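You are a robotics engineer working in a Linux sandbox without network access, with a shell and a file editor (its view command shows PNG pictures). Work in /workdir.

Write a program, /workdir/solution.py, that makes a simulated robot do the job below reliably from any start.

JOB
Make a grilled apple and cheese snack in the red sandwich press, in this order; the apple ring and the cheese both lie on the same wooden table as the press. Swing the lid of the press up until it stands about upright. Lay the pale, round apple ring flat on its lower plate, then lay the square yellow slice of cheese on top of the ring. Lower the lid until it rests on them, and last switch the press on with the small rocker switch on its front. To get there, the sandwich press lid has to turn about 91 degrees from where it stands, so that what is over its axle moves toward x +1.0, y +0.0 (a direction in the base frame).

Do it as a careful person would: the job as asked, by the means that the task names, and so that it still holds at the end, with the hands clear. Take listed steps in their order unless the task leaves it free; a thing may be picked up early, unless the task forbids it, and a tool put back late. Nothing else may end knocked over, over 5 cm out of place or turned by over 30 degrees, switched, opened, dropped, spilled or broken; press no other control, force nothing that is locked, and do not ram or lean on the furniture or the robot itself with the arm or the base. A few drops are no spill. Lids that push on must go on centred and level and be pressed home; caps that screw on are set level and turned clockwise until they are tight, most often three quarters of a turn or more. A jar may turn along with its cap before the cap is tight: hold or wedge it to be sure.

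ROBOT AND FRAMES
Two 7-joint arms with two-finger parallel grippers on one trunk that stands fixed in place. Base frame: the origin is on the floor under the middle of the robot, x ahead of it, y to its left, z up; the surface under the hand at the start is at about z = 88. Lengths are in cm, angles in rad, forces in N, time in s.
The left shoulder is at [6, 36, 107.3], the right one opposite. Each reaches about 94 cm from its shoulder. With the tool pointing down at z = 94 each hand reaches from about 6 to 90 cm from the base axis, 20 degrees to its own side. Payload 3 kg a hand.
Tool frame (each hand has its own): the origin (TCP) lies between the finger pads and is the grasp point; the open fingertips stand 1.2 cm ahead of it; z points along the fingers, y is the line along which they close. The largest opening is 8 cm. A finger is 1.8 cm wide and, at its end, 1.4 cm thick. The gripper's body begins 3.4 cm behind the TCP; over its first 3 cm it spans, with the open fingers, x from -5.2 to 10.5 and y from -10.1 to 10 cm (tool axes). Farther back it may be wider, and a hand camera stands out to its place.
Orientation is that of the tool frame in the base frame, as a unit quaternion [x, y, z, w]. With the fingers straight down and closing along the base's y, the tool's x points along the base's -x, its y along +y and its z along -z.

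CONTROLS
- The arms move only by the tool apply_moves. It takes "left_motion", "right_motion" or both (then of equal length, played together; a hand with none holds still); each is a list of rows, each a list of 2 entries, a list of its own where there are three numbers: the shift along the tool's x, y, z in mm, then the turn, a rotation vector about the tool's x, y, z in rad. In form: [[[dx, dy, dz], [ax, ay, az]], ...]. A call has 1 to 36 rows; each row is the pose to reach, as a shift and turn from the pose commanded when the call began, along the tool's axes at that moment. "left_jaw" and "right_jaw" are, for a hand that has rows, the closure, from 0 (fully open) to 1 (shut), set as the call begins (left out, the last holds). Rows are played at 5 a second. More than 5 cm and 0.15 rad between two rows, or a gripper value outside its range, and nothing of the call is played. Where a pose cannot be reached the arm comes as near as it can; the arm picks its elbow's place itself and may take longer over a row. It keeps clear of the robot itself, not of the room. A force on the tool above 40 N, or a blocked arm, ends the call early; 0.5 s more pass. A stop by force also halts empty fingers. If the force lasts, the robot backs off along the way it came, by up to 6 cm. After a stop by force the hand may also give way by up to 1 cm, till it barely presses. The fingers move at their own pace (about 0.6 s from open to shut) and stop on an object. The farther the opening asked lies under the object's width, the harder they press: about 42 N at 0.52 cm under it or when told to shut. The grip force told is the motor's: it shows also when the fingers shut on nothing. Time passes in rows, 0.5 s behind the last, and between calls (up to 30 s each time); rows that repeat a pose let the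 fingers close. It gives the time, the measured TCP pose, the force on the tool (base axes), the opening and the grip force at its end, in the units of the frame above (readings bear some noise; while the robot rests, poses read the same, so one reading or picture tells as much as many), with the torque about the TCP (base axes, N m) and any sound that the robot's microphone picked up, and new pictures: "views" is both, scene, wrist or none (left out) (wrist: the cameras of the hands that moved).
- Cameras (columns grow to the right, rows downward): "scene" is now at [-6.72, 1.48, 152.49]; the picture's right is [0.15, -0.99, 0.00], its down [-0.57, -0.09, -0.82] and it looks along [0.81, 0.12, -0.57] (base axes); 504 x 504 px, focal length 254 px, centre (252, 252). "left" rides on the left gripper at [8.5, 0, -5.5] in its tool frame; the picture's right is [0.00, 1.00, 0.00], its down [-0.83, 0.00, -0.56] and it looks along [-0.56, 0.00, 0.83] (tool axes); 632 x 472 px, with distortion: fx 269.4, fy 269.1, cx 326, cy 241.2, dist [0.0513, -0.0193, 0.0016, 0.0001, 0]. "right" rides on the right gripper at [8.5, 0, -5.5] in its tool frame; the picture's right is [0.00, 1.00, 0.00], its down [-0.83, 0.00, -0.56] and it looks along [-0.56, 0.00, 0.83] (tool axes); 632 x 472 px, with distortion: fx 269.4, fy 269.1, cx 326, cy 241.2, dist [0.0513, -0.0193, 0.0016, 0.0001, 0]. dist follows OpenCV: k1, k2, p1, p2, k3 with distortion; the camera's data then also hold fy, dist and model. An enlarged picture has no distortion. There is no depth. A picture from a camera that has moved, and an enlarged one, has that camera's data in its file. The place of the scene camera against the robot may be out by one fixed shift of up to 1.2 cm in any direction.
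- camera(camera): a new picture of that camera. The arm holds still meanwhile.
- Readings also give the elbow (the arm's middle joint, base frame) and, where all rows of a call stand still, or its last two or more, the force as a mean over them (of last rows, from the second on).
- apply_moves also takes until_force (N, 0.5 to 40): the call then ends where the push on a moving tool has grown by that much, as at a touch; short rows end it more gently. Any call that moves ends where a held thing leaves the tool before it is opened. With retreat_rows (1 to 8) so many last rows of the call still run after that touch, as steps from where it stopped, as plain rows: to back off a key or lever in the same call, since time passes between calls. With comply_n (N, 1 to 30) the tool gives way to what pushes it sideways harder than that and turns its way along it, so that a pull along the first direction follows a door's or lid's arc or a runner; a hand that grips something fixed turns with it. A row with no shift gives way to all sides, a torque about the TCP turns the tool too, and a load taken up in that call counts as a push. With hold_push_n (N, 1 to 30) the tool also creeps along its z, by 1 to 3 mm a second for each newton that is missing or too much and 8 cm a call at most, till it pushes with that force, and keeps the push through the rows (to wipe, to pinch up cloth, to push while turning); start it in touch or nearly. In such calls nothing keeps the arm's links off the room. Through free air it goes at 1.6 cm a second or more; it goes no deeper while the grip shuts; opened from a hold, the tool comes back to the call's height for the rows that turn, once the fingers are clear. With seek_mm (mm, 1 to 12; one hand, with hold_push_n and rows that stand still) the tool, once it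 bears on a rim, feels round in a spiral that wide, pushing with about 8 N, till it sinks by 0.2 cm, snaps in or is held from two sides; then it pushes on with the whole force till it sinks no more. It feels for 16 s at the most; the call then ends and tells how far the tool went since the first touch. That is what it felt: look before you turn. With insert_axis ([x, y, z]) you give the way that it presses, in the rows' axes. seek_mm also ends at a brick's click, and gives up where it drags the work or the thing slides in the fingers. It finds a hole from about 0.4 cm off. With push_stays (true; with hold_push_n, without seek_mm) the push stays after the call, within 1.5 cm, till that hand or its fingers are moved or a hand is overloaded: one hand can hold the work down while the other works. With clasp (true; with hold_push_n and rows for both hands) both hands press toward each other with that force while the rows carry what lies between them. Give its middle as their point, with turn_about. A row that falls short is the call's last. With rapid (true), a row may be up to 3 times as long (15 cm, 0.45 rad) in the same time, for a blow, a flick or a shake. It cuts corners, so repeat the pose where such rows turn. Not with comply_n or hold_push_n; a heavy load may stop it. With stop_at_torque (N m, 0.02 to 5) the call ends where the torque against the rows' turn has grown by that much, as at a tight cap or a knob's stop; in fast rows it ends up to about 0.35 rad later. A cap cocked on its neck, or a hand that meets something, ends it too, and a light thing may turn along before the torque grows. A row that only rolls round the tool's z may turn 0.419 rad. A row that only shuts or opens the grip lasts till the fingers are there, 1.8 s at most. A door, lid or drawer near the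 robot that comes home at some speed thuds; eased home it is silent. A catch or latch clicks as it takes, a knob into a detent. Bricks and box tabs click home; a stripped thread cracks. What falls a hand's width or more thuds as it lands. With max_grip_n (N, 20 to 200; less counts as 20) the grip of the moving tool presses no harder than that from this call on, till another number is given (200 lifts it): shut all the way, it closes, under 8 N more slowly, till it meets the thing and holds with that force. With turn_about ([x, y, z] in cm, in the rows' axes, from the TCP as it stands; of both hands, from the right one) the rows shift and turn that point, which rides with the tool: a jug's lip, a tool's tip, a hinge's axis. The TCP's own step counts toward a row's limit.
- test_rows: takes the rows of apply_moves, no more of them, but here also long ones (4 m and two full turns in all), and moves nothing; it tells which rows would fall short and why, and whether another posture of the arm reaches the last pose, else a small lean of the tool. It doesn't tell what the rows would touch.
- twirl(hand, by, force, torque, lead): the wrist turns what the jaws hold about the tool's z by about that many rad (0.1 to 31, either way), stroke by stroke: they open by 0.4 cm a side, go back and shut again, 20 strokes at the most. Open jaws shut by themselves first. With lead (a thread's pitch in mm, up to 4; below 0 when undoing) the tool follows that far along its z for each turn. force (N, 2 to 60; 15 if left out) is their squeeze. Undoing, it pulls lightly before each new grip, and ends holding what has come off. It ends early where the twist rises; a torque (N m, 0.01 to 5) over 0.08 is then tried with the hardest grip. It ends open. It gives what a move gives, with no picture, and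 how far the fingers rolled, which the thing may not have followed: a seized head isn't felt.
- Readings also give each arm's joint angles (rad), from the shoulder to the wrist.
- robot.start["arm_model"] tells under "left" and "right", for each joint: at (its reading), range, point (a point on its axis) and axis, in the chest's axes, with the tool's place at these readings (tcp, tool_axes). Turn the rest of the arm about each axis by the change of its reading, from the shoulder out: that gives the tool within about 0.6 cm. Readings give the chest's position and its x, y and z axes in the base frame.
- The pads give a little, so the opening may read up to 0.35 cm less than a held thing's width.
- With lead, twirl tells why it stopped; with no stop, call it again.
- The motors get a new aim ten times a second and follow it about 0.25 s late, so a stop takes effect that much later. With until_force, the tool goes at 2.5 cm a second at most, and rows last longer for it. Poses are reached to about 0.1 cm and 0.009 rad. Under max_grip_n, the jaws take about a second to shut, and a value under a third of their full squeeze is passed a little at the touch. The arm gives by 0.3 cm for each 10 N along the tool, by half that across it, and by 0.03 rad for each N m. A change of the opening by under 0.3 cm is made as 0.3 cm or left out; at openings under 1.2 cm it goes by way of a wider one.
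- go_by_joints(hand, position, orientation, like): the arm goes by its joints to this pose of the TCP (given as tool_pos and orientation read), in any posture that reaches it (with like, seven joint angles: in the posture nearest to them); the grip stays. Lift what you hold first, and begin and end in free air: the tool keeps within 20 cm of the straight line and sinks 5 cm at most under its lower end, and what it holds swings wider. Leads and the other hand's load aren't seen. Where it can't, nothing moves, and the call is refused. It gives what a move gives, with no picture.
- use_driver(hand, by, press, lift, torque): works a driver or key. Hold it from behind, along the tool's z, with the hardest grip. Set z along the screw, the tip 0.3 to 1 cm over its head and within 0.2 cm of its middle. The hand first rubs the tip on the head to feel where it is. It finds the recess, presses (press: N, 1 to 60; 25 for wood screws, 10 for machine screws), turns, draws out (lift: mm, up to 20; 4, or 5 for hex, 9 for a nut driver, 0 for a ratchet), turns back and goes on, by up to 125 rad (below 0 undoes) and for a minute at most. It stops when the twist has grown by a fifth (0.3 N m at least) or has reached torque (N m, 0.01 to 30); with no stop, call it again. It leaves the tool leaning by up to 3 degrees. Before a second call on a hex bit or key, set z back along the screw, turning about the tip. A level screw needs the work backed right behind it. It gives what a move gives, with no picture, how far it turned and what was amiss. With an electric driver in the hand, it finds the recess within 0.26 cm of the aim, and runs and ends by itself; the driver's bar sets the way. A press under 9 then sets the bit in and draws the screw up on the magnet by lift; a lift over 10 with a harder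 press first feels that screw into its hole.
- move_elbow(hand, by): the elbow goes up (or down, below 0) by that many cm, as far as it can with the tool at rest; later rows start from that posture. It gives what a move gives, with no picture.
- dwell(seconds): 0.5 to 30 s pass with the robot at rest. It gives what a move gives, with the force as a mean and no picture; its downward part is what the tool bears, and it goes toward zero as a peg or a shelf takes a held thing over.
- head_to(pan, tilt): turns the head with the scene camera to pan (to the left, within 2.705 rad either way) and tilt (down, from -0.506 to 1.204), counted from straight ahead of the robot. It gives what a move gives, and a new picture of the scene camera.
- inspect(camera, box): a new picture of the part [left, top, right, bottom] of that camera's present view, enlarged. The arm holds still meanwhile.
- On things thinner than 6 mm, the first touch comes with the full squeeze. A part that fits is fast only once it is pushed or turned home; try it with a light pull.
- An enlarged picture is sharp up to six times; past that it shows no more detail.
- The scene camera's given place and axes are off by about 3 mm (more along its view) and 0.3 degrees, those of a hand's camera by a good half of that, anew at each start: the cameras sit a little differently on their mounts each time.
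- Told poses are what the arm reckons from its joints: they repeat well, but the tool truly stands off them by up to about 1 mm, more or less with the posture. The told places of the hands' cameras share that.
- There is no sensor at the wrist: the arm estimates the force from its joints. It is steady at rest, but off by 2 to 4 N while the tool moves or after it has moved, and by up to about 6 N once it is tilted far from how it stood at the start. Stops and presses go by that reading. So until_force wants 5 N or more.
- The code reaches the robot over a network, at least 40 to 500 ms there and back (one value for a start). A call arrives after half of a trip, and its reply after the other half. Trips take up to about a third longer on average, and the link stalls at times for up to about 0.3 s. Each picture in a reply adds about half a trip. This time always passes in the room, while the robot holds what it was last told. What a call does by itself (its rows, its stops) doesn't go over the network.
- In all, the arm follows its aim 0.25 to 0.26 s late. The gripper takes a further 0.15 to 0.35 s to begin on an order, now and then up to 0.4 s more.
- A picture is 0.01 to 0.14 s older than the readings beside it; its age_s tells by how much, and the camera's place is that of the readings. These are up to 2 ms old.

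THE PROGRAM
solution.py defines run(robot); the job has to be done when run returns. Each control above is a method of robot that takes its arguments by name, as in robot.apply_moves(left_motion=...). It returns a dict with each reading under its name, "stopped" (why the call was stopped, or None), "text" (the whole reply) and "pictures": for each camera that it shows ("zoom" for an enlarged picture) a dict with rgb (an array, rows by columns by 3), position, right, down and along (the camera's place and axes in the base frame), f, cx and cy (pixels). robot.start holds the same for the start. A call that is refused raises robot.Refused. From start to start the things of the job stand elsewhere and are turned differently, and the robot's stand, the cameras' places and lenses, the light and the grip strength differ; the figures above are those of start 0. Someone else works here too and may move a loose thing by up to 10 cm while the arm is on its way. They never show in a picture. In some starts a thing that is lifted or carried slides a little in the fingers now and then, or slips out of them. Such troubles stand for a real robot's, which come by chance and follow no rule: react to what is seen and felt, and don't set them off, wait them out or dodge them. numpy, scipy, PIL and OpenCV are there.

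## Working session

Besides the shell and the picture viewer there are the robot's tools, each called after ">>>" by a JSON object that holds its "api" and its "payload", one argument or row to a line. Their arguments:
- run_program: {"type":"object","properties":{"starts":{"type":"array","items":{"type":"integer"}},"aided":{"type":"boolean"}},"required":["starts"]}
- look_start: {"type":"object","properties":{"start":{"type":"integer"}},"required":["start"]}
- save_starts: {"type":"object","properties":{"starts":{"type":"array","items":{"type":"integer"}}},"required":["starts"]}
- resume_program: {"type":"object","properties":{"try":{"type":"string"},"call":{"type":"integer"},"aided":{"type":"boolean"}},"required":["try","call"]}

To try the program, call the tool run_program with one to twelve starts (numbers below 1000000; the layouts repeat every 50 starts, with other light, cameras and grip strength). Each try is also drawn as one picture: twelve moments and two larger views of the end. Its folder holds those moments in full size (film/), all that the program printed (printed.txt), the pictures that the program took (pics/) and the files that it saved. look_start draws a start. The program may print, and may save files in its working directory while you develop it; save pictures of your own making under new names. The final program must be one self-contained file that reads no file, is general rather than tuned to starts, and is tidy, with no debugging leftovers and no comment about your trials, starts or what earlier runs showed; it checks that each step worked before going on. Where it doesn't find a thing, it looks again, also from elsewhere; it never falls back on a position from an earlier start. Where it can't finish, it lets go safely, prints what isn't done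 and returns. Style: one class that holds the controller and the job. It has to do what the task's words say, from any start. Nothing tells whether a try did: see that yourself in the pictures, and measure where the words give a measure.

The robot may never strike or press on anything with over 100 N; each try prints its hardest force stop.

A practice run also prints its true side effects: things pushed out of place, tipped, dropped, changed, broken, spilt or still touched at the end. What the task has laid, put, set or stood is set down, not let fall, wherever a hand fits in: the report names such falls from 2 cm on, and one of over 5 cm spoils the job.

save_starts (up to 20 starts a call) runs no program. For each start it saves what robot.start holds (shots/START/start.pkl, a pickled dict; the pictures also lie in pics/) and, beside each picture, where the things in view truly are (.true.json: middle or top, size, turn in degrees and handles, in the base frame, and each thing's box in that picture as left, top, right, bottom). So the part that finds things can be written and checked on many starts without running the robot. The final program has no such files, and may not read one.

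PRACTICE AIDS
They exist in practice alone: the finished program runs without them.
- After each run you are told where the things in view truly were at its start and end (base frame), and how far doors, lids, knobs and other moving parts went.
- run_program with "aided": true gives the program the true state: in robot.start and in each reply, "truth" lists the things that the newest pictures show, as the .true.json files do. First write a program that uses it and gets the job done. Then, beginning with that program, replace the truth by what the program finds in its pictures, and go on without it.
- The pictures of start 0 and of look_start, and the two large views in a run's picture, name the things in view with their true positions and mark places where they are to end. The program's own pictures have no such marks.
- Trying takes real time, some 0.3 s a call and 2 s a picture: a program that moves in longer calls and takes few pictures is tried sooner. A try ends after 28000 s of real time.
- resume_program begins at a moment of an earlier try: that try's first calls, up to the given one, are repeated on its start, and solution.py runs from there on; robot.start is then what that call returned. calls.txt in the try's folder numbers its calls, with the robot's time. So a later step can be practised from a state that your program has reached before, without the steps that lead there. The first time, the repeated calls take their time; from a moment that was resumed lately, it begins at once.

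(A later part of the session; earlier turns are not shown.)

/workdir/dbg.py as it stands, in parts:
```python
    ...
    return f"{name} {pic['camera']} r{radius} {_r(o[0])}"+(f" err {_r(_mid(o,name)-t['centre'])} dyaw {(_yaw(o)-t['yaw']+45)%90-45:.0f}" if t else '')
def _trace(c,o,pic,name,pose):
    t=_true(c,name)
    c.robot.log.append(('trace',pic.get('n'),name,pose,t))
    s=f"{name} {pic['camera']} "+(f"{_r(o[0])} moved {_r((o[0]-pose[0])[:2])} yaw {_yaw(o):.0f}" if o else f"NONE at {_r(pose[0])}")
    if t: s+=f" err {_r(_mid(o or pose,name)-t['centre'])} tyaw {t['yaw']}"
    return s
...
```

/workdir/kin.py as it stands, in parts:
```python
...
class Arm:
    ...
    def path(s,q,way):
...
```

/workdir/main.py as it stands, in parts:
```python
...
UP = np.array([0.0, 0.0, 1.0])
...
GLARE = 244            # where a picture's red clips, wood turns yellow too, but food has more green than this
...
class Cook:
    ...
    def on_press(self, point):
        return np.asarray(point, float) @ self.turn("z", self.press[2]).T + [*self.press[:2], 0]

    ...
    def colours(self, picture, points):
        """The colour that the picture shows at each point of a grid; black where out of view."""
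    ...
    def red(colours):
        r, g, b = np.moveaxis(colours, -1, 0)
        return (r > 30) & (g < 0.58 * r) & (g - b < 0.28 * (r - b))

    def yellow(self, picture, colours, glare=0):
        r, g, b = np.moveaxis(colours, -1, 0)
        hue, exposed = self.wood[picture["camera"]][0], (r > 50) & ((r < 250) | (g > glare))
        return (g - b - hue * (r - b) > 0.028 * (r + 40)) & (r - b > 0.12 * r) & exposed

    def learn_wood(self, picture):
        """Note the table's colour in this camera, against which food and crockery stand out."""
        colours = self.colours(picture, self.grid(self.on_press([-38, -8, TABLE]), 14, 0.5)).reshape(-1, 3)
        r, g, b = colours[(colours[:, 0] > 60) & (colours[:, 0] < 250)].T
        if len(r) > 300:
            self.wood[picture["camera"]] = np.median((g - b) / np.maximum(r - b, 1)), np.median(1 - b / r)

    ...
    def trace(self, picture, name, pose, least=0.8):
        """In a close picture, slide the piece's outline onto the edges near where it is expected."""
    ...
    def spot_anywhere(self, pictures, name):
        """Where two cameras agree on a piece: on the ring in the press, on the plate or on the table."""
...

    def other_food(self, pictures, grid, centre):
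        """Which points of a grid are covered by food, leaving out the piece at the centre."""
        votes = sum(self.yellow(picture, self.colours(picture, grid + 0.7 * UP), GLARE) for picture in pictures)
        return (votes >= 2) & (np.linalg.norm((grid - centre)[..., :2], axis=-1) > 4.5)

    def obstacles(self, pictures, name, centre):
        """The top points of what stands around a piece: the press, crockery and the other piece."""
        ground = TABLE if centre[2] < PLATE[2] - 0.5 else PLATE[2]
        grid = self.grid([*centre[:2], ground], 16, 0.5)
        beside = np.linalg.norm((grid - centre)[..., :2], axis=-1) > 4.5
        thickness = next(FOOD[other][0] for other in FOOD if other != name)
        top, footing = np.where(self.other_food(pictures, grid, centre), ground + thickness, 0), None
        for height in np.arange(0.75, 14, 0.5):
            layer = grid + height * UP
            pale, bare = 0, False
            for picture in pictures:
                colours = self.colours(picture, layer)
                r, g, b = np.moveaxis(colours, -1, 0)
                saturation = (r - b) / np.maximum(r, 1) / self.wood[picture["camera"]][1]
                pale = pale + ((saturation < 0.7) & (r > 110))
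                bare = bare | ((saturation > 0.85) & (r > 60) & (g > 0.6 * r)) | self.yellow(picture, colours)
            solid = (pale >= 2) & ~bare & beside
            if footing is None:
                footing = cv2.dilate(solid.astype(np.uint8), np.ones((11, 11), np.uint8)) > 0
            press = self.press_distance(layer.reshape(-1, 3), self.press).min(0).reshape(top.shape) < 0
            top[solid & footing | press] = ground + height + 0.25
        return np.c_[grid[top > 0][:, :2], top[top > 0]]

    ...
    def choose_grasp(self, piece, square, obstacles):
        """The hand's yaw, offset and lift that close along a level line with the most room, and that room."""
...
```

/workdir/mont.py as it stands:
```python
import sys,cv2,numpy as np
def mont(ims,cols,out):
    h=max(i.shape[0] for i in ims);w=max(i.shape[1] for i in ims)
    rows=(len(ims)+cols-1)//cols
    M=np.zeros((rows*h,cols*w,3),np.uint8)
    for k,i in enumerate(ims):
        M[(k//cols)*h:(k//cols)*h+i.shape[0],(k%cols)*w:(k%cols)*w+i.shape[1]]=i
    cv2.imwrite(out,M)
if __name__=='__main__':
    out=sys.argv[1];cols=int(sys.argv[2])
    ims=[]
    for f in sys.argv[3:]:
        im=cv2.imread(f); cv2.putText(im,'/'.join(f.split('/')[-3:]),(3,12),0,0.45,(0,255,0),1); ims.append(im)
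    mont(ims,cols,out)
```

View /workdir/v/f40.png

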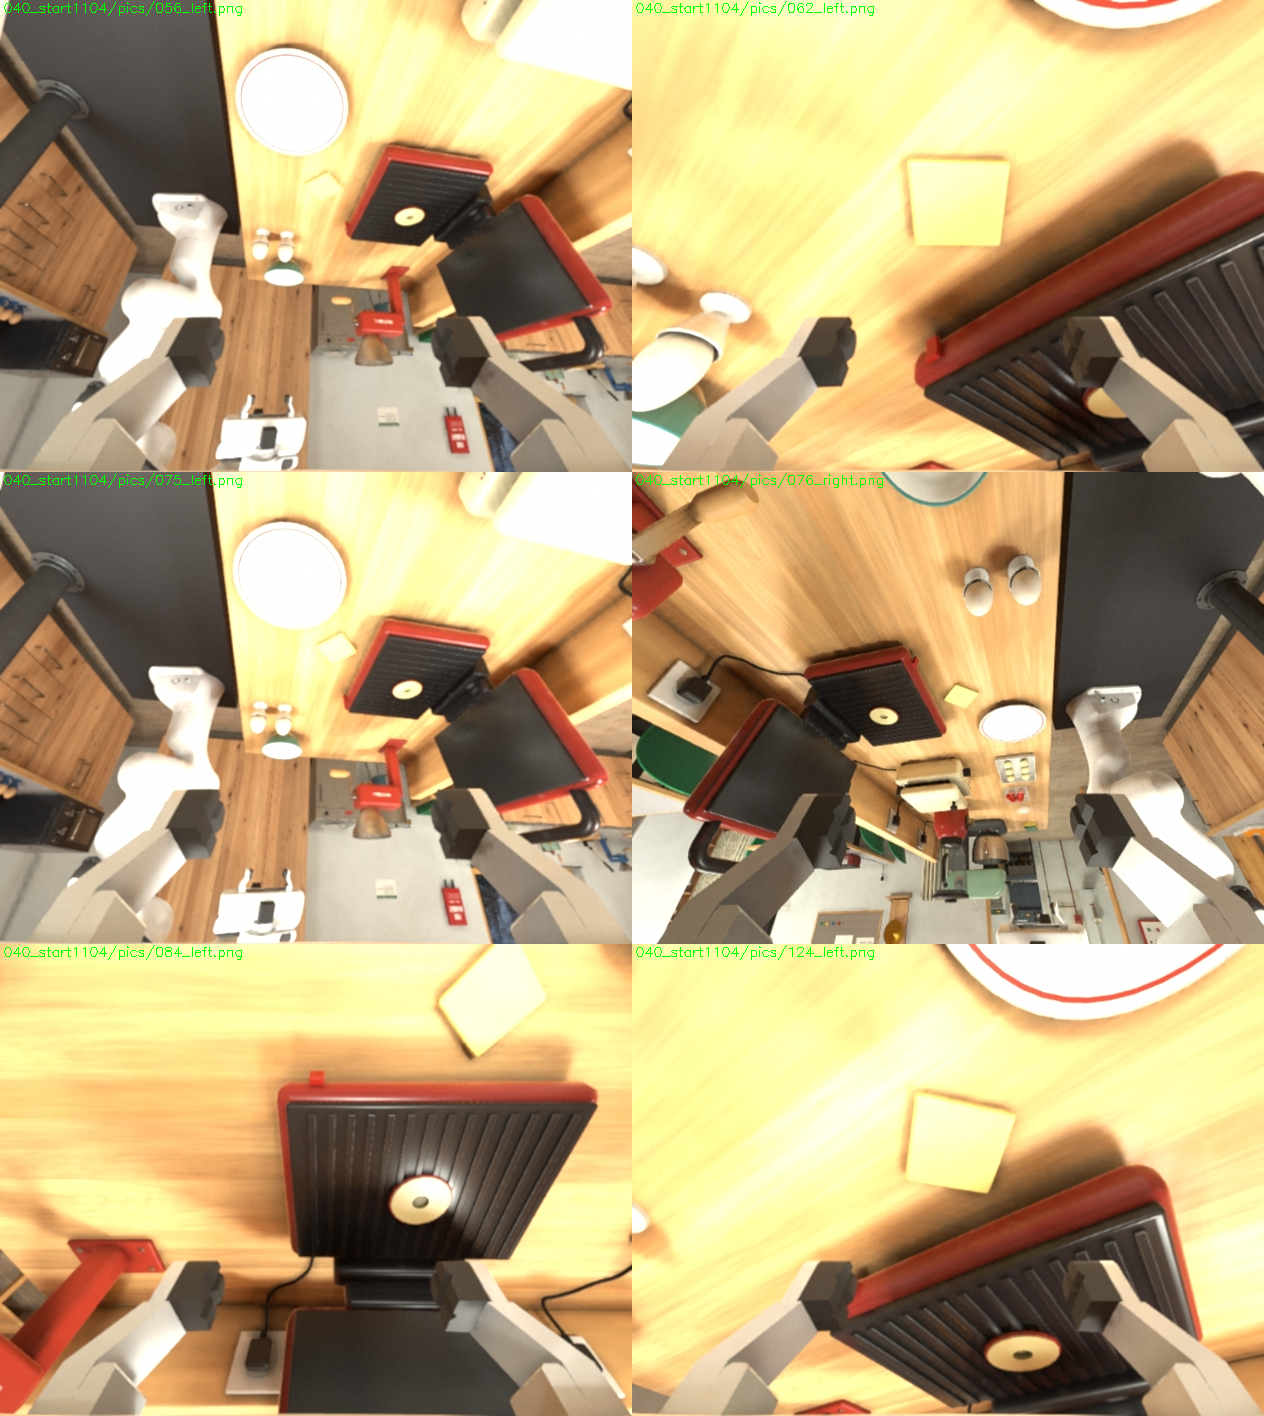

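```bash
cd /workdir && cat runs/040_start1104/pics/062_left.json; cat > t40.py <<'EOF'
import json, sys, types, importlib, numpy as np, cv2
M = importlib.import_module(sys.argv[1] if len(sys.argv) > 1 else 'main')
from mont import mont
def load(d, n):
    j = json.load(open(f'{d}/pics/{n}.json'))
    j['rgb'] = cv2.imread(f'{d}/pics/{n}.png')[..., ::-1].copy(); j['camera'] = n.split('_')[1]
    j['position'] = np.array(j['position'], float)
    return j
def cook(press):
    c = M.Cook.__new__(M.Cook); c.press = np.array(press, float); c.wood = {}; c.stack = None; c.tries = dict.fromkeys(M.FOOD, 0)
    return c
if __name__ == '__main__':
    d = 'runs/040_start1104'
    c = cook([74.4, 0, 0, 100])
    pics = [load(d, n) for n in ('056_left', '057_right', '058_scene')]
    for p in pics: c.learn_wood(p)
    print(c.wood)
    piece = c.spot_anywhere(pics, 'cheese'); print(piece[0])
    close = load(d, '062_left')
    seen = c.trace(close, 'cheese', piece); print(seen and seen[0])
    grid = c.grid([*seen[0][:2], 88], 16, 0.1)
    ims = []
    for p in pics + [close]:
        col = c.colours(p, grid + 0.7 * M.UP)
        ims.append(col[..., ::-1].astype(np.uint8).copy())
    for p in pics + [close]:
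        col = c.colours(p, grid + 0.7 * M.UP)
        ims.append(np.repeat(c.yellow(p, col, M.GLARE)[..., None], 3, 2).astype(np.uint8) * 255)
    mont(ims, 4, 'v/g40.png')
    for ps in (pics, pics + [close]):
        ob = c.obstacles(ps, 'cheese', seen[0]); print(len(ob), c.choose_grasp(seen, True, ob))
        near = ob[np.linalg.norm(ob[:, :2] - seen[0][:2], axis=1) < 7]; print(np.unique(near[:, 2], return_counts=True))
EOF
python t40.py
```

```text
{"position": [34.28, 5.95, 105.93], "right": [0.6791, 0.734, 0.0011], "down": [0.6076, -0.5629, 0.5604], "along": [0.4119, -0.3799, -0.8283], "f": 269.4, "cx": 326.0, "cy": 241.2, "fy": 269.1, "dist": [0.0513, -0.0193, 0.0016, 0.0001, 0], "model": "radial", "age_s": 0.048}{'left': (np.float32(0.508259), np.float32(0.5676518)), 'right': (np.float32(0.5470168), np.float32(0.5241972)), 'scene': (np.float32(0.5131653), np.float32(0.56282043))}
[40.53750458  0.16250458 88.        ]
[4.06875046e+01 1.25045776e-02 8.80000000e+01]
1256 (np.float64(-44.0), 0, 0, np.float64(1.1917200804551615))
(array([88.6]), array([11]))
2061 (np.float64(-44.0), 0, 0, np.float64(-0.4499999999999993))
(array([88.6]), array([159]))
```

View /workdir/v/g40.png

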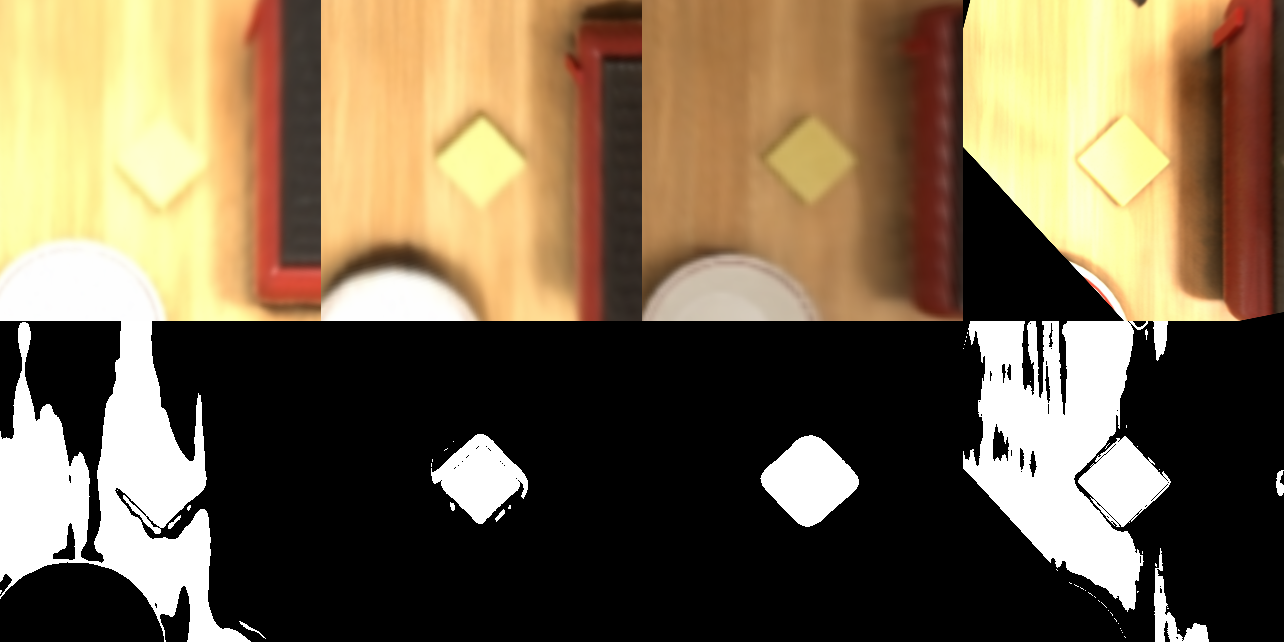

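```bash
cd /workdir && cp main.py main_v9.py && python - <<'EOF'
s = open('main.py').read()
old = s[s.index('    def other_food(self'):s.index('    def obstacles(self')]
new = '''    def other_food(self, pictures, grid, centre):
        """Which points of a grid the other piece covers. Glare can fake food, but not plain wood."""
        votes, bare = 0, np.linalg.norm((grid - centre)[..., :2], axis=-1) < 4.5
        for picture in pictures:
            colours = self.colours(picture, grid + 0.7 * UP)
            votes = votes + self.yellow(picture, colours, GLARE)
            bare |= self.wooden(picture, colours) & ~self.yellow(picture, colours)
        covered = (votes >= 2) & ~bare
        area = covered.sum() * np.linalg.norm(grid[0, 1] - grid[0, 0]) ** 2
        return covered & (area < 70)    # no piece is larger

'''
s = s.replace(old, new)
s = s.replace('''    def learn_wood(self, picture):''', '''    def saturation(self, picture, colours):
        """As a share of the table's."""
        r, _, b = np.moveaxis(colours, -1, 0)
        return (r - b) / np.maximum(r, 1) / self.wood[picture["camera"]][1]

    def wooden(self, picture, colours):
        r, g, _ = np.moveaxis(colours, -1, 0)
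        return (self.saturation(picture, colours) > 0.85) & (r > 60) & (g > 0.6 * r)

    def learn_wood(self, picture):''')
s = s.replace('''                r, g, b = np.moveaxis(colours, -1, 0)
                saturation = (r - b) / np.maximum(r, 1) / self.wood[picture["camera"]][1]
                pale = pale + ((saturation < 0.7) & (r > 110))
                bare = bare | ((saturation > 0.85) & (r > 60) & (g > 0.6 * r)) | self.yellow(picture, colours)
''', '''                pale = pale + ((self.saturation(picture, colours) < 0.7) & (colours[..., 0] > 110))
                bare = bare | self.wooden(picture, colours) | self.yellow(picture, colours)
''')
open('main.py','w').write(s)
EOF
diff main_v9.py main.py | head -70; python t40.py; ls runs | sed 's/_start.*//' | uniq -c | tr '\n' ' '; ls shots | wc -l
```

```text
241a242,250
>     def saturation(self, picture, colours):
>         """As a share of the table's."""
>         r, _, b = np.moveaxis(colours, -1, 0)
>         return (r - b) / np.maximum(r, 1) / self.wood[picture["camera"]][1]
> 
>     def wooden(self, picture, colours):
>         r, g, _ = np.moveaxis(colours, -1, 0)
>         return (self.saturation(picture, colours) > 0.85) & (r > 60) & (g > 0.6 * r)
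> 
472,474c481,489
<         """Which points of a grid are covered by food, leaving out the piece at the centre."""
<         votes = sum(self.yellow(picture, self.colours(picture, grid + 0.7 * UP), GLARE) for picture in pictures)
<         return (votes >= 2) & (np.linalg.norm((grid - centre)[..., :2], axis=-1) > 4.5)
---
>         """Which points of a grid the other piece covers. Glare can fake food, but not plain wood."""
>         votes, bare = 0, np.linalg.norm((grid - centre)[..., :2], axis=-1) < 4.5
>         for picture in pictures:
>             colours = self.colours(picture, grid + 0.7 * UP)
>             votes = votes + self.yellow(picture, colours, GLARE)
>             bare |= self.wooden(picture, colours) & ~self.yellow(picture, colours)
>         covered = (votes >= 2) & ~bare
>         area = covered.sum() * np.linalg.norm(grid[0, 1] - grid[0, 0]) ** 2
>         return covered & (area < 70)    # no piece is larger
488,491c503,504
<                 r, g, b = np.moveaxis(colours, -1, 0)
<                 saturation = (r - b) / np.maximum(r, 1) / self.wood[picture["camera"]][1]
<                 pale = pale + ((saturation < 0.7) & (r > 110))
<                 bare = bare | ((saturation > 0.85) & (r > 60) & (g > 0.6 * r)) | self.yellow(picture, colours)
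---
>                 pale = pale + ((self.saturation(picture, colours) < 0.7) & (colours[..., 0] > 110))
>                 bare = bare | self.wooden(picture, colours) | self.yellow(picture, colours)
{'left': (np.float32(0.508259), np.float32(0.5676518)), 'right': (np.float32(0.5470168), np.float32(0.5241972)), 'scene': (np.float32(0.5131653), np.float32(0.56282043))}
[40.53750458  0.16250458 88.        ]
[4.06875046e+01 1.25045776e-02 8.80000000e+01]
1249 (np.float64(-44.0), 0, 0, np.float64(1.1917200804551615))
(array([88.6]), array([4]))
1250 (np.float64(-44.0), 0, 0, np.float64(1.1917200804551615))
(array([88.6]), array([3]))
      1 003       1 004       1 005       1 006       1 007       1 008       1 009       6 010      10 011       3 012      12 013       6 014       6 015      10 016       6 017       4 018       3 019      12 020       3 021       2 022       1 023       4 024       6 025       8 026      12 027       2 028       1 029       1 030       1 031       1 032       8 033      10 034       1 035       1 036       6 037       6 038      12 039      12 040 35
```

```bash
cd /workdir && cat > t41.py <<'EOF'
# old vs new "other food" on the stored whole tries: first survey with the lid open + the first close look
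import sys, glob, os, numpy as np, cv2, main, main_v9
from multiprocessing import Pool
from t40 import load
from mont import mont
def mk(M):
    c = M.Cook.__new__(M.Cook); c.wood = {}; c.stack = None; c.tries = dict.fromkeys(M.FOOD, 0); return c
def one(d):
    names = sorted(os.path.basename(p)[:-4] for p in glob.glob(d + '/pics/*.png'))
    sc = [i for i, n in enumerate(names) if n.endswith('scene') and i + 2 < len(names) and i > 12]
    i = next((i for i in sc if not names[i+3].endswith('scene') and not names[i+4].endswith('scene')), None)
    if i is None: return None
    pics = [load(d, n) for n in names[i-2:i+2]]
    c, o = mk(main), mk(main_v9)
    best = None
    for px in (74.4, 79.4, 84.4):
        for py in (-5, 0, 5, 10):
            c.press = np.array([px, py, 0, 100.])
            g = c.grid(c.on_press(main.PLATE), 10, 1)
            g = np.concatenate([g, g + [0, 3, 0], g - [0, 3, 0]])
            s = sum((c.colours(p, g)[..., 0] - c.colours(p, g)[..., 2] < 15).mean() for p in pics[:3])
            if best is None or s > best[0]: best = s, c.press
    c.press = o.press = best[1]
    for p in pics[:3]: c.learn_wood(p)
    o.wood = c.wood
    ring, ch = c.spot_anywhere(pics[:3], 'apple ring'), c.spot_anywhere(pics[:3], 'cheese')
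    if not ring or not ch: return d, 'no piece'
    res = []
    for me, other in ((ring, ch), (ch, ring)):
        grid = c.grid([*me[0][:2], 88], 16, 0.5)
        far = np.linalg.norm((grid - other[0])[..., :2], axis=-1) > 5.2
        near = np.linalg.norm((grid - me[0])[..., :2], axis=-1) < 6
        for k in (o, c):
            m = k.other_food(pics, grid, me[0])
            res.append('%3d/%3d/%2d' % ((m & ~far).sum() / 4, (m & far).sum() / 4, (m & far & near).sum()))
    g = c.grid(c.on_press([-38, -8, 88]), 10, 0.5)
    return d, 'dist %4.1f' % np.linalg.norm(ring[0] - ch[0]), *res, 'G', [int(np.median(c.colours(p, g)[..., 1])) for p in pics[:3]]
if __name__ == '__main__':
    with Pool(4) as P:
        for r in P.map(one, sys.argv[1:]):
            if r: print(r[0][5:], *r[1:])
EOF
python t41.py runs/039_* runs/040_* $(ls -d runs/*_start37 | head -1)
```

```text
Traceback (most recent call last):
  File "/workdir/t41.py", line 4, in <module>
    from t40 import load
  File "/workdir/t40.py", line 2, in <module>
    M = importlib.import_module(sys.argv[1] if len(sys.argv) > 1 else 'main')
ModuleNotFoundError: No module named 'runs/039_start47'
```

```bash
cd /workdir && sed -i "s/^M = importlib.*/import main as M/" t40.py && python t41.py runs/039_* runs/040_* runs/027_*
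```

```text
039_start47 dist 19.2  38/  0/ 0  30/  0/ 0  29/  2/10  23/  0/ 2 G [133, 193, 147]
039_start48 dist 31.3   0/  6/ 0   0/  6/ 0   0/  1/ 6   0/  1/ 7 G [174, 170, 142]
039_start49 dist 13.7  55/  0/ 0  44/  0/ 0  33/  5/23  25/  1/ 6 G [184, 163, 135]
039_start502 dist 19.5  19/  0/ 0  16/  0/ 0  15/  2/ 9  13/  1/ 5 G [172, 181, 143]
039_start508 dist 30.0   0/  2/ 0   0/  1/ 0   0/  1/ 5   0/  0/ 1 G [192, 178, 165]
039_start511 dist 17.0  20/  0/ 0  16/  0/ 0   9/  2/10   9/  0/ 1 G [165, 166, 152]
039_start516 dist 11.0  53/  0/ 0  39/  0/ 0  31/  1/ 6  20/  0/ 0 G [159, 162, 163]
039_start523 dist 17.4  32/  0/ 0  26/  0/ 0  19/  2/11  18/  0/ 2 G [184, 199, 139]
039_start527 dist 14.4  39/  0/ 0  32/  0/ 0  30/  1/ 7  24/  0/ 2 G [172, 156, 171]
039_start530 dist 12.5  53/  0/ 0  38/  0/ 0  32/  2/ 8  21/  0/ 0 G [165, 158, 151]
039_start537 dist 15.0  37/  0/ 0  31/  0/ 0  25/  1/ 4  18/  0/ 0 G [186, 179, 155]
039_start544 dist 18.3  46/  0/ 0  42/  0/ 0  31/  2/ 8  26/  1/ 4 G [155, 162, 175]
040_start1001 dist 13.4  51/  0/ 0  41/  0/ 0  31/  1/ 7  27/  0/ 1 G [143, 169, 161]
040_start1053 dist 19.3   6/  0/ 0   4/  0/ 0   0/  2/ 8   0/  1/ 4 G [179, 141, 154]
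040_start1104 dist 17.5  25/ 72/32  13/  0/ 0  19/118/59  10/  1/ 4 G [249, 187, 124]
040_start1155 dist 15.1  43/  0/ 0  36/  0/ 0  27/  1/ 7  25/  0/ 1 G [157, 168, 167]
040_start1206 dist 19.3  10/  0/ 0   7/  0/ 0   1/  2/ 8   1/  0/ 0 G [133, 172, 171]
040_start1257 dist 19.8  33/  0/ 0  27/  0/ 0  17/  2/10  13/  1/ 5 G [154, 169, 150]
040_start1309 dist 18.9   8/  0/ 0   5/  0/ 0   1/  2/ 8   0/  1/ 2 G [165, 191, 169]
040_start1360 dist 19.3   8/  0/ 0   7/  0/ 0   1/  0/ 3   0/  0/ 0 G [130, 156, 154]
040_start1412 dist 18.2  23/  0/ 0  17/  0/ 0  10/  0/ 3   9/  0/ 0 G [155, 158, 169]
040_start1463 dist 13.6  34/  0/ 0  30/  0/ 0  17/  3/12  15/  1/ 5 G [153, 157, 153]
040_start1514 dist 14.6  54/  0/ 0  44/  0/ 0  32/  2/ 8  27/  1/ 5 G [183, 167, 170]
040_start1565 dist 20.5  13/  0/ 0   7/  0/ 0  20/  1/ 7  17/  0/ 2 G [176, 175, 151]
027_start35 dist 14.2  51/  0/ 0  40/  0/ 0  29/  2/ 8  21/  0/ 1 G [148, 186, 145]
027_start36 dist 12.0  53/  0/ 0  45/  0/ 0  30/  4/18  26/  0/ 3 G [196, 164, 150]
027_start37 dist 15.2  33/  0/ 0  31/  0/ 0  24/  2/ 8  19/  0/ 3 G [220, 162, 166]
027_start38 dist 12.5  53/  0/ 0  48/  0/ 0  32/  2/10  26/  1/ 4 G [142, 159, 158]
027_start39 dist 16.8  48/  0/ 0  39/  0/ 0  30/  1/ 6  25/  0/ 1 G [149, 145, 189]
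027_start40 dist 17.8  25/  0/ 0  19/  0/ 0  18/  3/12  16/  0/ 1 G [168, 175, 152]
027_start41 dist 13.5  54/  0/ 0  38/  0/ 0  30/  5/23  21/  0/ 2 G [182, 191, 154]
027_start42 dist 13.2  54/ 43/ 7  47/  1/ 0  31/ 50/44  26/  5/21 G [231, 196, 165]
027_start43 dist 19.1   3/  3/ 0   2/  3/ 0   2/  2/ 9   1/  0/ 3 G [195, 178, 154]
027_start44 dist 18.2  46/  0/ 0  39/  0/ 0  31/  2/10  24/  0/ 2 G [194, 161, 164]
027_start45 dist 12.7  48/  0/ 0  38/  0/ 0  31/  3/14  25/  0/ 1 G [168, 184, 171]
027_start46 dist 15.5  44/  0/ 0  40/  0/ 0  27/  1/ 5  25/  1/ 6 G [164, 188, 152]
```

```bash
cd /workdir && python - <<'EOF'
s = open('main.py').read()
old = s[s.index('    def other_food(self'):s.index('    def obstacles(self')]
new = '''    def other_food(self, pictures, grid, centre):
        """Which points of a half-centimetre grid the other piece covers. Glare can fake food, but not wood."""
        votes, bare, beside = 0, False, np.linalg.norm((grid - centre)[..., :2], axis=-1) > 4.5
        for picture in pictures:
            colours = self.colours(picture, grid + 0.7 * UP)
            votes = votes + self.yellow(picture, colours, GLARE)
            bare = bare | (self.wooden(picture, colours) & ~self.yellow(picture, colours))
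        core = cv2.erode(((votes >= 2) & ~bare & beside).astype(np.uint8), np.ones((3, 3), np.uint8))
        covered = beside & (cv2.dilate(core, cv2.getStructuringElement(cv2.MORPH_ELLIPSE, (5, 5))) > 0)
        return covered & (covered.sum() / 4 < 80)    # no piece is larger

'''
s = s.replace(old, new)
open('main.py','w').write(s)
EOF
python t41.py runs/039_* runs/040_* runs/027_* > t41.txt; awk '{print}' t41.txt | sed -n '1,4p;7p;15p;26,27p;32p'
python - <<'EOF'
import cv2, numpy as np, re
rows=[]
for l in open('/workdir/t41.txt'):
    d=l.split()[0]; G=eval(l[l.index('['):])
    m=[np.percentile(cv2.imread(f'/workdir/runs/{d}/pics/000_{c}.png')[...,1],70) for c in ('left','right','scene')]
    rows.append(G+m)
r=np.array(rows)
for k in range(3):
    print(np.corrcoef(r[:,k],r[:,3+k])[0,1].round(2), np.polyfit(r[:,3+k],r[:,k],1).round(2), r[:,3+k].min(), r[:,3+k].max())
EOF
```

```text
039_start47 dist 19.2  38/  0/ 0  35/  0/ 0  29/  2/10  29/  0/ 0 G [133, 193, 147]
039_start48 dist 31.3   0/  6/ 0   0/  0/ 0   0/  1/ 6   0/  0/ 0 G [174, 170, 142]
039_start49 dist 13.7  55/  0/ 0  52/  0/ 0  33/  5/23  31/  0/ 0 G [184, 163, 135]
039_start502 dist 19.5  19/  0/ 0  15/  0/ 0  15/  2/ 9  16/  0/ 0 G [172, 181, 143]
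039_start516 dist 11.0  53/  0/ 0  48/  0/ 0  31/  1/ 6  26/  0/ 0 G [159, 162, 163]
040_start1104 dist 17.5  25/ 72/32  16/  0/ 0  19/118/59  14/  0/ 0 G [249, 187, 124]
027_start36 dist 12.0  53/  0/ 0  55/  0/ 0  30/  4/18  32/  0/ 0 G [196, 164, 150]
027_start37 dist 15.2  33/  0/ 0  23/  0/ 0  24/  2/ 8  24/  0/ 0 G [220, 162, 166]
027_start42 dist 13.2  54/ 43/ 7  51/  0/ 0  31/ 50/44  33/  0/ 0 G [231, 196, 165]
0.9 [ 0.96 17.31] 109.0 241.0
0.71 [ 0.62 80.17] 119.0 188.0
0.62 [ 0.79 40.44] 131.0 166.0
```

>>> {"api": "save_starts", "payload": {
  "starts": [2000,2001,2002,2003,2004,2005,2006,2007,2008,2009,2010,2011,2012,2013,2014,2015,2016,2017,2018,2019]
}}

```text
shots/2000: start.pkl, pics/000_scene.true.json, pics/000_right.true.json, pics/000_left.true.json
shots/2001: start.pkl, pics/000_scene.true.json, pics/000_right.true.json, pics/000_left.true.json
shots/2002: start.pkl, pics/000_scene.true.json, pics/000_right.true.json, pics/000_left.true.json
shots/2003: start.pkl, pics/000_scene.true.json, pics/000_right.true.json, pics/000_left.true.json
shots/2004: start.pkl, pics/000_scene.true.json, pics/000_right.true.json, pics/000_left.true.json
shots/2005: start.pkl, pics/000_scene.true.json, pics/000_right.true.json, pics/000_left.true.json
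shots/2006: start.pkl, pics/000_scene.true.json, pics/000_right.true.json, pics/000_left.true.json
shots/2007: start.pkl, pics/000_scene.true.json, pics/000_right.true.json, pics/000_left.true.json
shots/2008: start.pkl, pics/000_scene.true.json, pics/000_right.true.json, pics/000_left.true.json
shots/2009: start.pkl, pics/000_scene.true.json, pics/000_right.true.json, pics/000_left.true.json
shots/2010: start.pkl, pics/000_scene.true.json, pics/000_right.true.json, pics/000_left.true.json
shots/2011: start.pkl, pics/000_scene.true.json, pics/000_right.true.json, pics/000_left.true.json
shots/2012: start.pkl, pics/000_scene.true.json, pics/000_right.true.json, pics/000_left.true.json
shots/2013: start.pkl, pics/000_scene.true.json, pics/000_right.true.json, pics/000_left.true.json
shots/2014: start.pkl, pics/000_scene.true.json, pics/000_right.true.json, pics/000_left.true.json
shots/2015: start.pkl, pics/000_scene.true.json, pics/000_right.true.json, pics/000_left.true.json
shots/2016: start.pkl, pics/000_scene.true.json, pics/000_right.true.json, pics/000_left.true.json
shots/2017: start.pkl, pics/000_scene.true.json, pics/000_right.true.json, pics/000_left.true.json
shots/2018: start.pkl, pics/000_scene.true.json, pics/000_right.true.json, pics/000_left.true.json
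shots/2019: start.pkl, pics/000_scene.true.json, pics/000_right.true.json, pics/000_left.true.json
```

>>> {"api": "save_starts", "payload": {
  "starts": [2020,2021,2022,2023,2024,2025,2026,2027,2028,2029,2030,2031,2032,2033,2034,2035,2036,2037,2038,2039]
}}

```text
shots/2020: start.pkl, pics/000_scene.true.json, pics/000_right.true.json, pics/000_left.true.json
shots/2021: start.pkl, pics/000_scene.true.json, pics/000_right.true.json, pics/000_left.true.json
shots/2022: start.pkl, pics/000_scene.true.json, pics/000_right.true.json, pics/000_left.true.json
shots/2023: start.pkl, pics/000_scene.true.json, pics/000_right.true.json, pics/000_left.true.json
shots/2024: start.pkl, pics/000_scene.true.json, pics/000_right.true.json, pics/000_left.true.json
shots/2025: start.pkl, pics/000_scene.true.json, pics/000_right.true.json, pics/000_left.true.json
shots/2026: start.pkl, pics/000_scene.true.json, pics/000_right.true.json, pics/000_left.true.json
shots/2027: start.pkl, pics/000_scene.true.json, pics/000_right.true.json, pics/000_left.true.json
shots/2028: start.pkl, pics/000_scene.true.json, pics/000_right.true.json, pics/000_left.true.json
shots/2029: start.pkl, pics/000_scene.true.json, pics/000_right.true.json, pics/000_left.true.json
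shots/2030: start.pkl, pics/000_scene.true.json, pics/000_right.true.json, pics/000_left.true.json
shots/2031: start.pkl, pics/000_scene.true.json, pics/000_right.true.json, pics/000_left.true.json
shots/2032: start.pkl, pics/000_scene.true.json, pics/000_right.true.json, pics/000_left.true.json
shots/2033: start.pkl, pics/000_scene.true.json, pics/000_right.true.json, pics/000_left.true.json
shots/2034: start.pkl, pics/000_scene.true.json, pics/000_right.true.json, pics/000_left.true.json
shots/2035: start.pkl, pics/000_scene.true.json, pics/000_right.true.json, pics/000_left.true.json
shots/2036: start.pkl, pics/000_scene.true.json, pics/000_right.true.json, pics/000_left.true.json
shots/2037: start.pkl, pics/000_scene.true.json, pics/000_right.true.json, pics/000_left.true.json
shots/2038: start.pkl, pics/000_scene.true.json, pics/000_right.true.json, pics/000_left.true.json
shots/2039: start.pkl, pics/000_scene.true.json, pics/000_right.true.json, pics/000_left.true.json
```

>>> {"api": "save_starts", "payload": {
  "starts": [2040,2041,2042,2043,2044,2045,2046,2047,2048,2049,2050,2051,2052,2053,2054,2055,2056,2057,2058,2059]
}}

```text
shots/2040: start.pkl, pics/000_scene.true.json, pics/000_right.true.json, pics/000_left.true.json
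shots/2041: start.pkl, pics/000_scene.true.json, pics/000_right.true.json, pics/000_left.true.json
shots/2042: start.pkl, pics/000_scene.true.json, pics/000_right.true.json, pics/000_left.true.json
shots/2043: start.pkl, pics/000_scene.true.json, pics/000_right.true.json, pics/000_left.true.json
shots/2044: start.pkl, pics/000_scene.true.json, pics/000_right.true.json, pics/000_left.true.json
shots/2045: start.pkl, pics/000_scene.true.json, pics/000_right.true.json, pics/000_left.true.json
shots/2046: start.pkl, pics/000_scene.true.json, pics/000_right.true.json, pics/000_left.true.json
shots/2047: start.pkl, pics/000_scene.true.json, pics/000_right.true.json, pics/000_left.true.json
shots/2048: start.pkl, pics/000_scene.true.json, pics/000_right.true.json, pics/000_left.true.json
shots/2049: start.pkl, pics/000_scene.true.json, pics/000_right.true.json, pics/000_left.true.json
shots/2050: start.pkl, pics/000_scene.true.json, pics/000_right.true.json, pics/000_left.true.json
shots/2051: start.pkl, pics/000_scene.true.json, pics/000_right.true.json, pics/000_left.true.json
shots/2052: start.pkl, pics/000_scene.true.json, pics/000_right.true.json, pics/000_left.true.json
shots/2053: start.pkl, pics/000_scene.true.json, pics/000_right.true.json, pics/000_left.true.json
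shots/2054: start.pkl, pics/000_scene.true.json, pics/000_right.true.json, pics/000_left.true.json
shots/2055: start.pkl, pics/000_scene.true.json, pics/000_right.true.json, pics/000_left.true.json
shots/2056: start.pkl, pics/000_scene.true.json, pics/000_right.true.json, pics/000_left.true.json
shots/2057: start.pkl, pics/000_scene.true.json, pics/000_right.true.json, pics/000_left.true.json
shots/2058: start.pkl, pics/000_scene.true.json, pics/000_right.true.json, pics/000_left.true.json
shots/2059: start.pkl, pics/000_scene.true.json, pics/000_right.true.json, pics/000_left.true.json
```

>>> {"api": "save_starts", "payload": {
  "starts": [2060,2061,2062,2063,2064,2065,2066,2067,2068,2069,2070,2071,2072,2073,2074,2075,2076,2077,2078,2079]
}}

```text
shots/2060: start.pkl, pics/000_scene.true.json, pics/000_right.true.json, pics/000_left.true.json
shots/2061: start.pkl, pics/000_scene.true.json, pics/000_right.true.json, pics/000_left.true.json
shots/2062: start.pkl, pics/000_scene.true.json, pics/000_right.true.json, pics/000_left.true.json
shots/2063: start.pkl, pics/000_scene.true.json, pics/000_right.true.json, pics/000_left.true.json
shots/2064: start.pkl, pics/000_scene.true.json, pics/000_right.true.json, pics/000_left.true.json
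shots/2065: start.pkl, pics/000_scene.true.json, pics/000_right.true.json, pics/000_left.true.json
shots/2066: start.pkl, pics/000_scene.true.json, pics/000_right.true.json, pics/000_left.true.json
shots/2067: start.pkl, pics/000_scene.true.json, pics/000_right.true.json, pics/000_left.true.json
shots/2068: start.pkl, pics/000_scene.true.json, pics/000_right.true.json, pics/000_left.true.json
shots/2069: start.pkl, pics/000_scene.true.json, pics/000_right.true.json, pics/000_left.true.json
shots/2070: start.pkl, pics/000_scene.true.json, pics/000_right.true.json, pics/000_left.true.json
shots/2071: start.pkl, pics/000_scene.true.json, pics/000_right.true.json, pics/000_left.true.json
shots/2072: start.pkl, pics/000_scene.true.json, pics/000_right.true.json, pics/000_left.true.json
shots/2073: start.pkl, pics/000_scene.true.json, pics/000_right.true.json, pics/000_left.true.json
shots/2074: start.pkl, pics/000_scene.true.json, pics/000_right.true.json, pics/000_left.true.json
shots/2075: start.pkl, pics/000_scene.true.json, pics/000_right.true.json, pics/000_left.true.json
shots/2076: start.pkl, pics/000_scene.true.json, pics/000_right.true.json, pics/000_left.true.json
shots/2077: start.pkl, pics/000_scene.true.json, pics/000_right.true.json, pics/000_left.true.json
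shots/2078: start.pkl, pics/000_scene.true.json, pics/000_right.true.json, pics/000_left.true.json
shots/2079: start.pkl, pics/000_scene.true.json, pics/000_right.true.json, pics/000_left.true.json
```

>>> {"api": "save_starts", "payload": {
  "starts": [2080,2081,2082,2083,2084,2085,2086,2087,2088,2089,2090,2091,2092,2093,2094,2095,2096,2097,2098,2099]
}}

```text
shots/2080: start.pkl, pics/000_scene.true.json, pics/000_right.true.json, pics/000_left.true.json
shots/2081: start.pkl, pics/000_scene.true.json, pics/000_right.true.json, pics/000_left.true.json
shots/2082: start.pkl, pics/000_scene.true.json, pics/000_right.true.json, pics/000_left.true.json
shots/2083: start.pkl, pics/000_scene.true.json, pics/000_right.true.json, pics/000_left.true.json
shots/2084: start.pkl, pics/000_scene.true.json, pics/000_right.true.json, pics/000_left.true.json
shots/2085: start.pkl, pics/000_scene.true.json, pics/000_right.true.json, pics/000_left.true.json
shots/2086: start.pkl, pics/000_scene.true.json, pics/000_right.true.json, pics/000_left.true.json
shots/2087: start.pkl, pics/000_scene.true.json, pics/000_right.true.json, pics/000_left.true.json
shots/2088: start.pkl, pics/000_scene.true.json, pics/000_right.true.json, pics/000_left.true.json
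shots/2089: start.pkl, pics/000_scene.true.json, pics/000_right.true.json, pics/000_left.true.json
shots/2090: start.pkl, pics/000_scene.true.json, pics/000_right.true.json, pics/000_left.true.json
shots/2091: start.pkl, pics/000_scene.true.json, pics/000_right.true.json, pics/000_left.true.json
shots/2092: start.pkl, pics/000_scene.true.json, pics/000_right.true.json, pics/000_left.true.json
shots/2093: start.pkl, pics/000_scene.true.json, pics/000_right.true.json, pics/000_left.true.json
shots/2094: start.pkl, pics/000_scene.true.json, pics/000_right.true.json, pics/000_left.true.json
shots/2095: start.pkl, pics/000_scene.true.json, pics/000_right.true.json, pics/000_left.true.json
shots/2096: start.pkl, pics/000_scene.true.json, pics/000_right.true.json, pics/000_left.true.json
shots/2097: start.pkl, pics/000_scene.true.json, pics/000_right.true.json, pics/000_left.true.json
shots/2098: start.pkl, pics/000_scene.true.json, pics/000_right.true.json, pics/000_left.true.json
shots/2099: start.pkl, pics/000_scene.true.json, pics/000_right.true.json, pics/000_left.true.json
```

>>> {"api": "save_starts", "payload": {
  "starts": [2100,2101,2102,2103,2104,2105,2106,2107,2108,2109,2110,2111,2112,2113,2114,2115,2116,2117,2118,2119]
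}}

```text
shots/2100: start.pkl, pics/000_scene.true.json, pics/000_right.true.json, pics/000_left.true.json
shots/2101: start.pkl, pics/000_scene.true.json, pics/000_right.true.json, pics/000_left.true.json
shots/2102: start.pkl, pics/000_scene.true.json, pics/000_right.true.json, pics/000_left.true.json
shots/2103: start.pkl, pics/000_scene.true.json, pics/000_right.true.json, pics/000_left.true.json
shots/2104: start.pkl, pics/000_scene.true.json, pics/000_right.true.json, pics/000_left.true.json
shots/2105: start.pkl, pics/000_scene.true.json, pics/000_right.true.json, pics/000_left.true.json
shots/2106: start.pkl, pics/000_scene.true.json, pics/000_right.true.json, pics/000_left.true.json
shots/2107: start.pkl, pics/000_scene.true.json, pics/000_right.true.json, pics/000_left.true.json
shots/2108: start.pkl, pics/000_scene.true.json, pics/000_right.true.json, pics/000_left.true.json
shots/2109: start.pkl, pics/000_scene.true.json, pics/000_right.true.json, pics/000_left.true.json
shots/2110: start.pkl, pics/000_scene.true.json, pics/000_right.true.json, pics/000_left.true.json
shots/2111: start.pkl, pics/000_scene.true.json, pics/000_right.true.json, pics/000_left.true.json
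shots/2112: start.pkl, pics/000_scene.true.json, pics/000_right.true.json, pics/000_left.true.json
shots/2113: start.pkl, pics/000_scene.true.json, pics/000_right.true.json, pics/000_left.true.json
shots/2114: start.pkl, pics/000_scene.true.json, pics/000_right.true.json, pics/000_left.true.json
shots/2115: start.pkl, pics/000_scene.true.json, pics/000_right.true.json, pics/000_left.true.json
shots/2116: start.pkl, pics/000_scene.true.json, pics/000_right.true.json, pics/000_left.true.json
shots/2117: start.pkl, pics/000_scene.true.json, pics/000_right.true.json, pics/000_left.true.json
shots/2118: start.pkl, pics/000_scene.true.json, pics/000_right.true.json, pics/000_left.true.json
shots/2119: start.pkl, pics/000_scene.true.json, pics/000_right.true.json, pics/000_left.true.json
```

```bash
cd /workdir && cat > expo.py <<'EOF'
import cv2, numpy as np, glob
rows=[]
for d in sorted(glob.glob('shots/2???'))+['runs/040_start1104','runs/027_start37','runs/027_start42']:
    ims=[cv2.imread(f'{d}/pics/000_{c}.png') for c in ('left','right','scene')]
    rows.append((d.split('/')[-1],[int(np.percentile(i[...,1],70)) for i in ims],[round(float((i[...,2]>250).mean()),2) for i in ims]))
for title,key in (('left bright',lambda r:-r[1][0]),('right bright',lambda r:-r[1][1]),('scene bright',lambda r:-r[1][2]),('both',lambda r:-min(r[1][:2])),('dark',lambda r:min(r[1]))):
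    print(title); [print('  ',*r) for r in sorted(rows,key=key)[:6]]
EOF
python expo.py
```

```text
left bright
   040_start1104 [241, 170, 134] [0.46, 0.1, 0.0]
   027_start42 [205, 163, 166] [0.27, 0.07, 0.05]
   2082 [195, 112, 142] [0.19, 0.0, 0.01]
   027_start37 [193, 162, 148] [0.32, 0.14, 0.02]
   2005 [192, 161, 157] [0.18, 0.1, 0.03]
   2044 [186, 178, 153] [0.13, 0.19, 0.02]
right bright
   2044 [186, 178, 153] [0.13, 0.19, 0.02]
   2113 [147, 178, 149] [0.0, 0.19, 0.0]
   2037 [141, 174, 140] [0.0, 0.13, 0.0]
   2021 [155, 173, 142] [0.0, 0.19, 0.01]
   2030 [148, 173, 164] [0.0, 0.08, 0.02]
   2114 [144, 172, 163] [0.0, 0.19, 0.1]
scene bright
   2116 [158, 144, 175] [0.07, 0.0, 0.14]
   2039 [168, 148, 171] [0.08, 0.08, 0.15]
   2110 [156, 144, 171] [0.03, 0.01, 0.09]
   2048 [150, 133, 168] [0.0, 0.0, 0.1]
   2105 [155, 142, 168] [0.02, 0.01, 0.07]
   2118 [171, 124, 167] [0.07, 0.0, 0.06]
both
   2044 [186, 178, 153] [0.13, 0.19, 0.02]
   040_start1104 [241, 170, 134] [0.46, 0.1, 0.0]
   2058 [167, 167, 137] [0.01, 0.15, 0.0]
   2097 [166, 168, 152] [0.05, 0.09, 0.06]
   2072 [164, 171, 148] [0.04, 0.21, 0.06]
   2093 [183, 164, 161] [0.19, 0.19, 0.11]
dark
   2049 [178, 139, 105] [0.15, 0.0, 0.0]
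   2056 [139, 106, 139] [0.0, 0.0, 0.03]
   2092 [149, 124, 106] [0.0, 0.0, 0.0]
   2109 [160, 111, 135] [0.05, 0.0, 0.0]
   2082 [195, 112, 142] [0.19, 0.0, 0.01]
   2018 [183, 114, 162] [0.22, 0.0, 0.1]
```

```bash
cd /workdir && sed -i 's/^def _trace(c,o,pic,name,pose):/def _trace(c,o,pic,name,pose,*a):/' dbg.py && cat main.py dbg.py > solution.py && python -c "import solution" && echo ok
```

```text
ok
```

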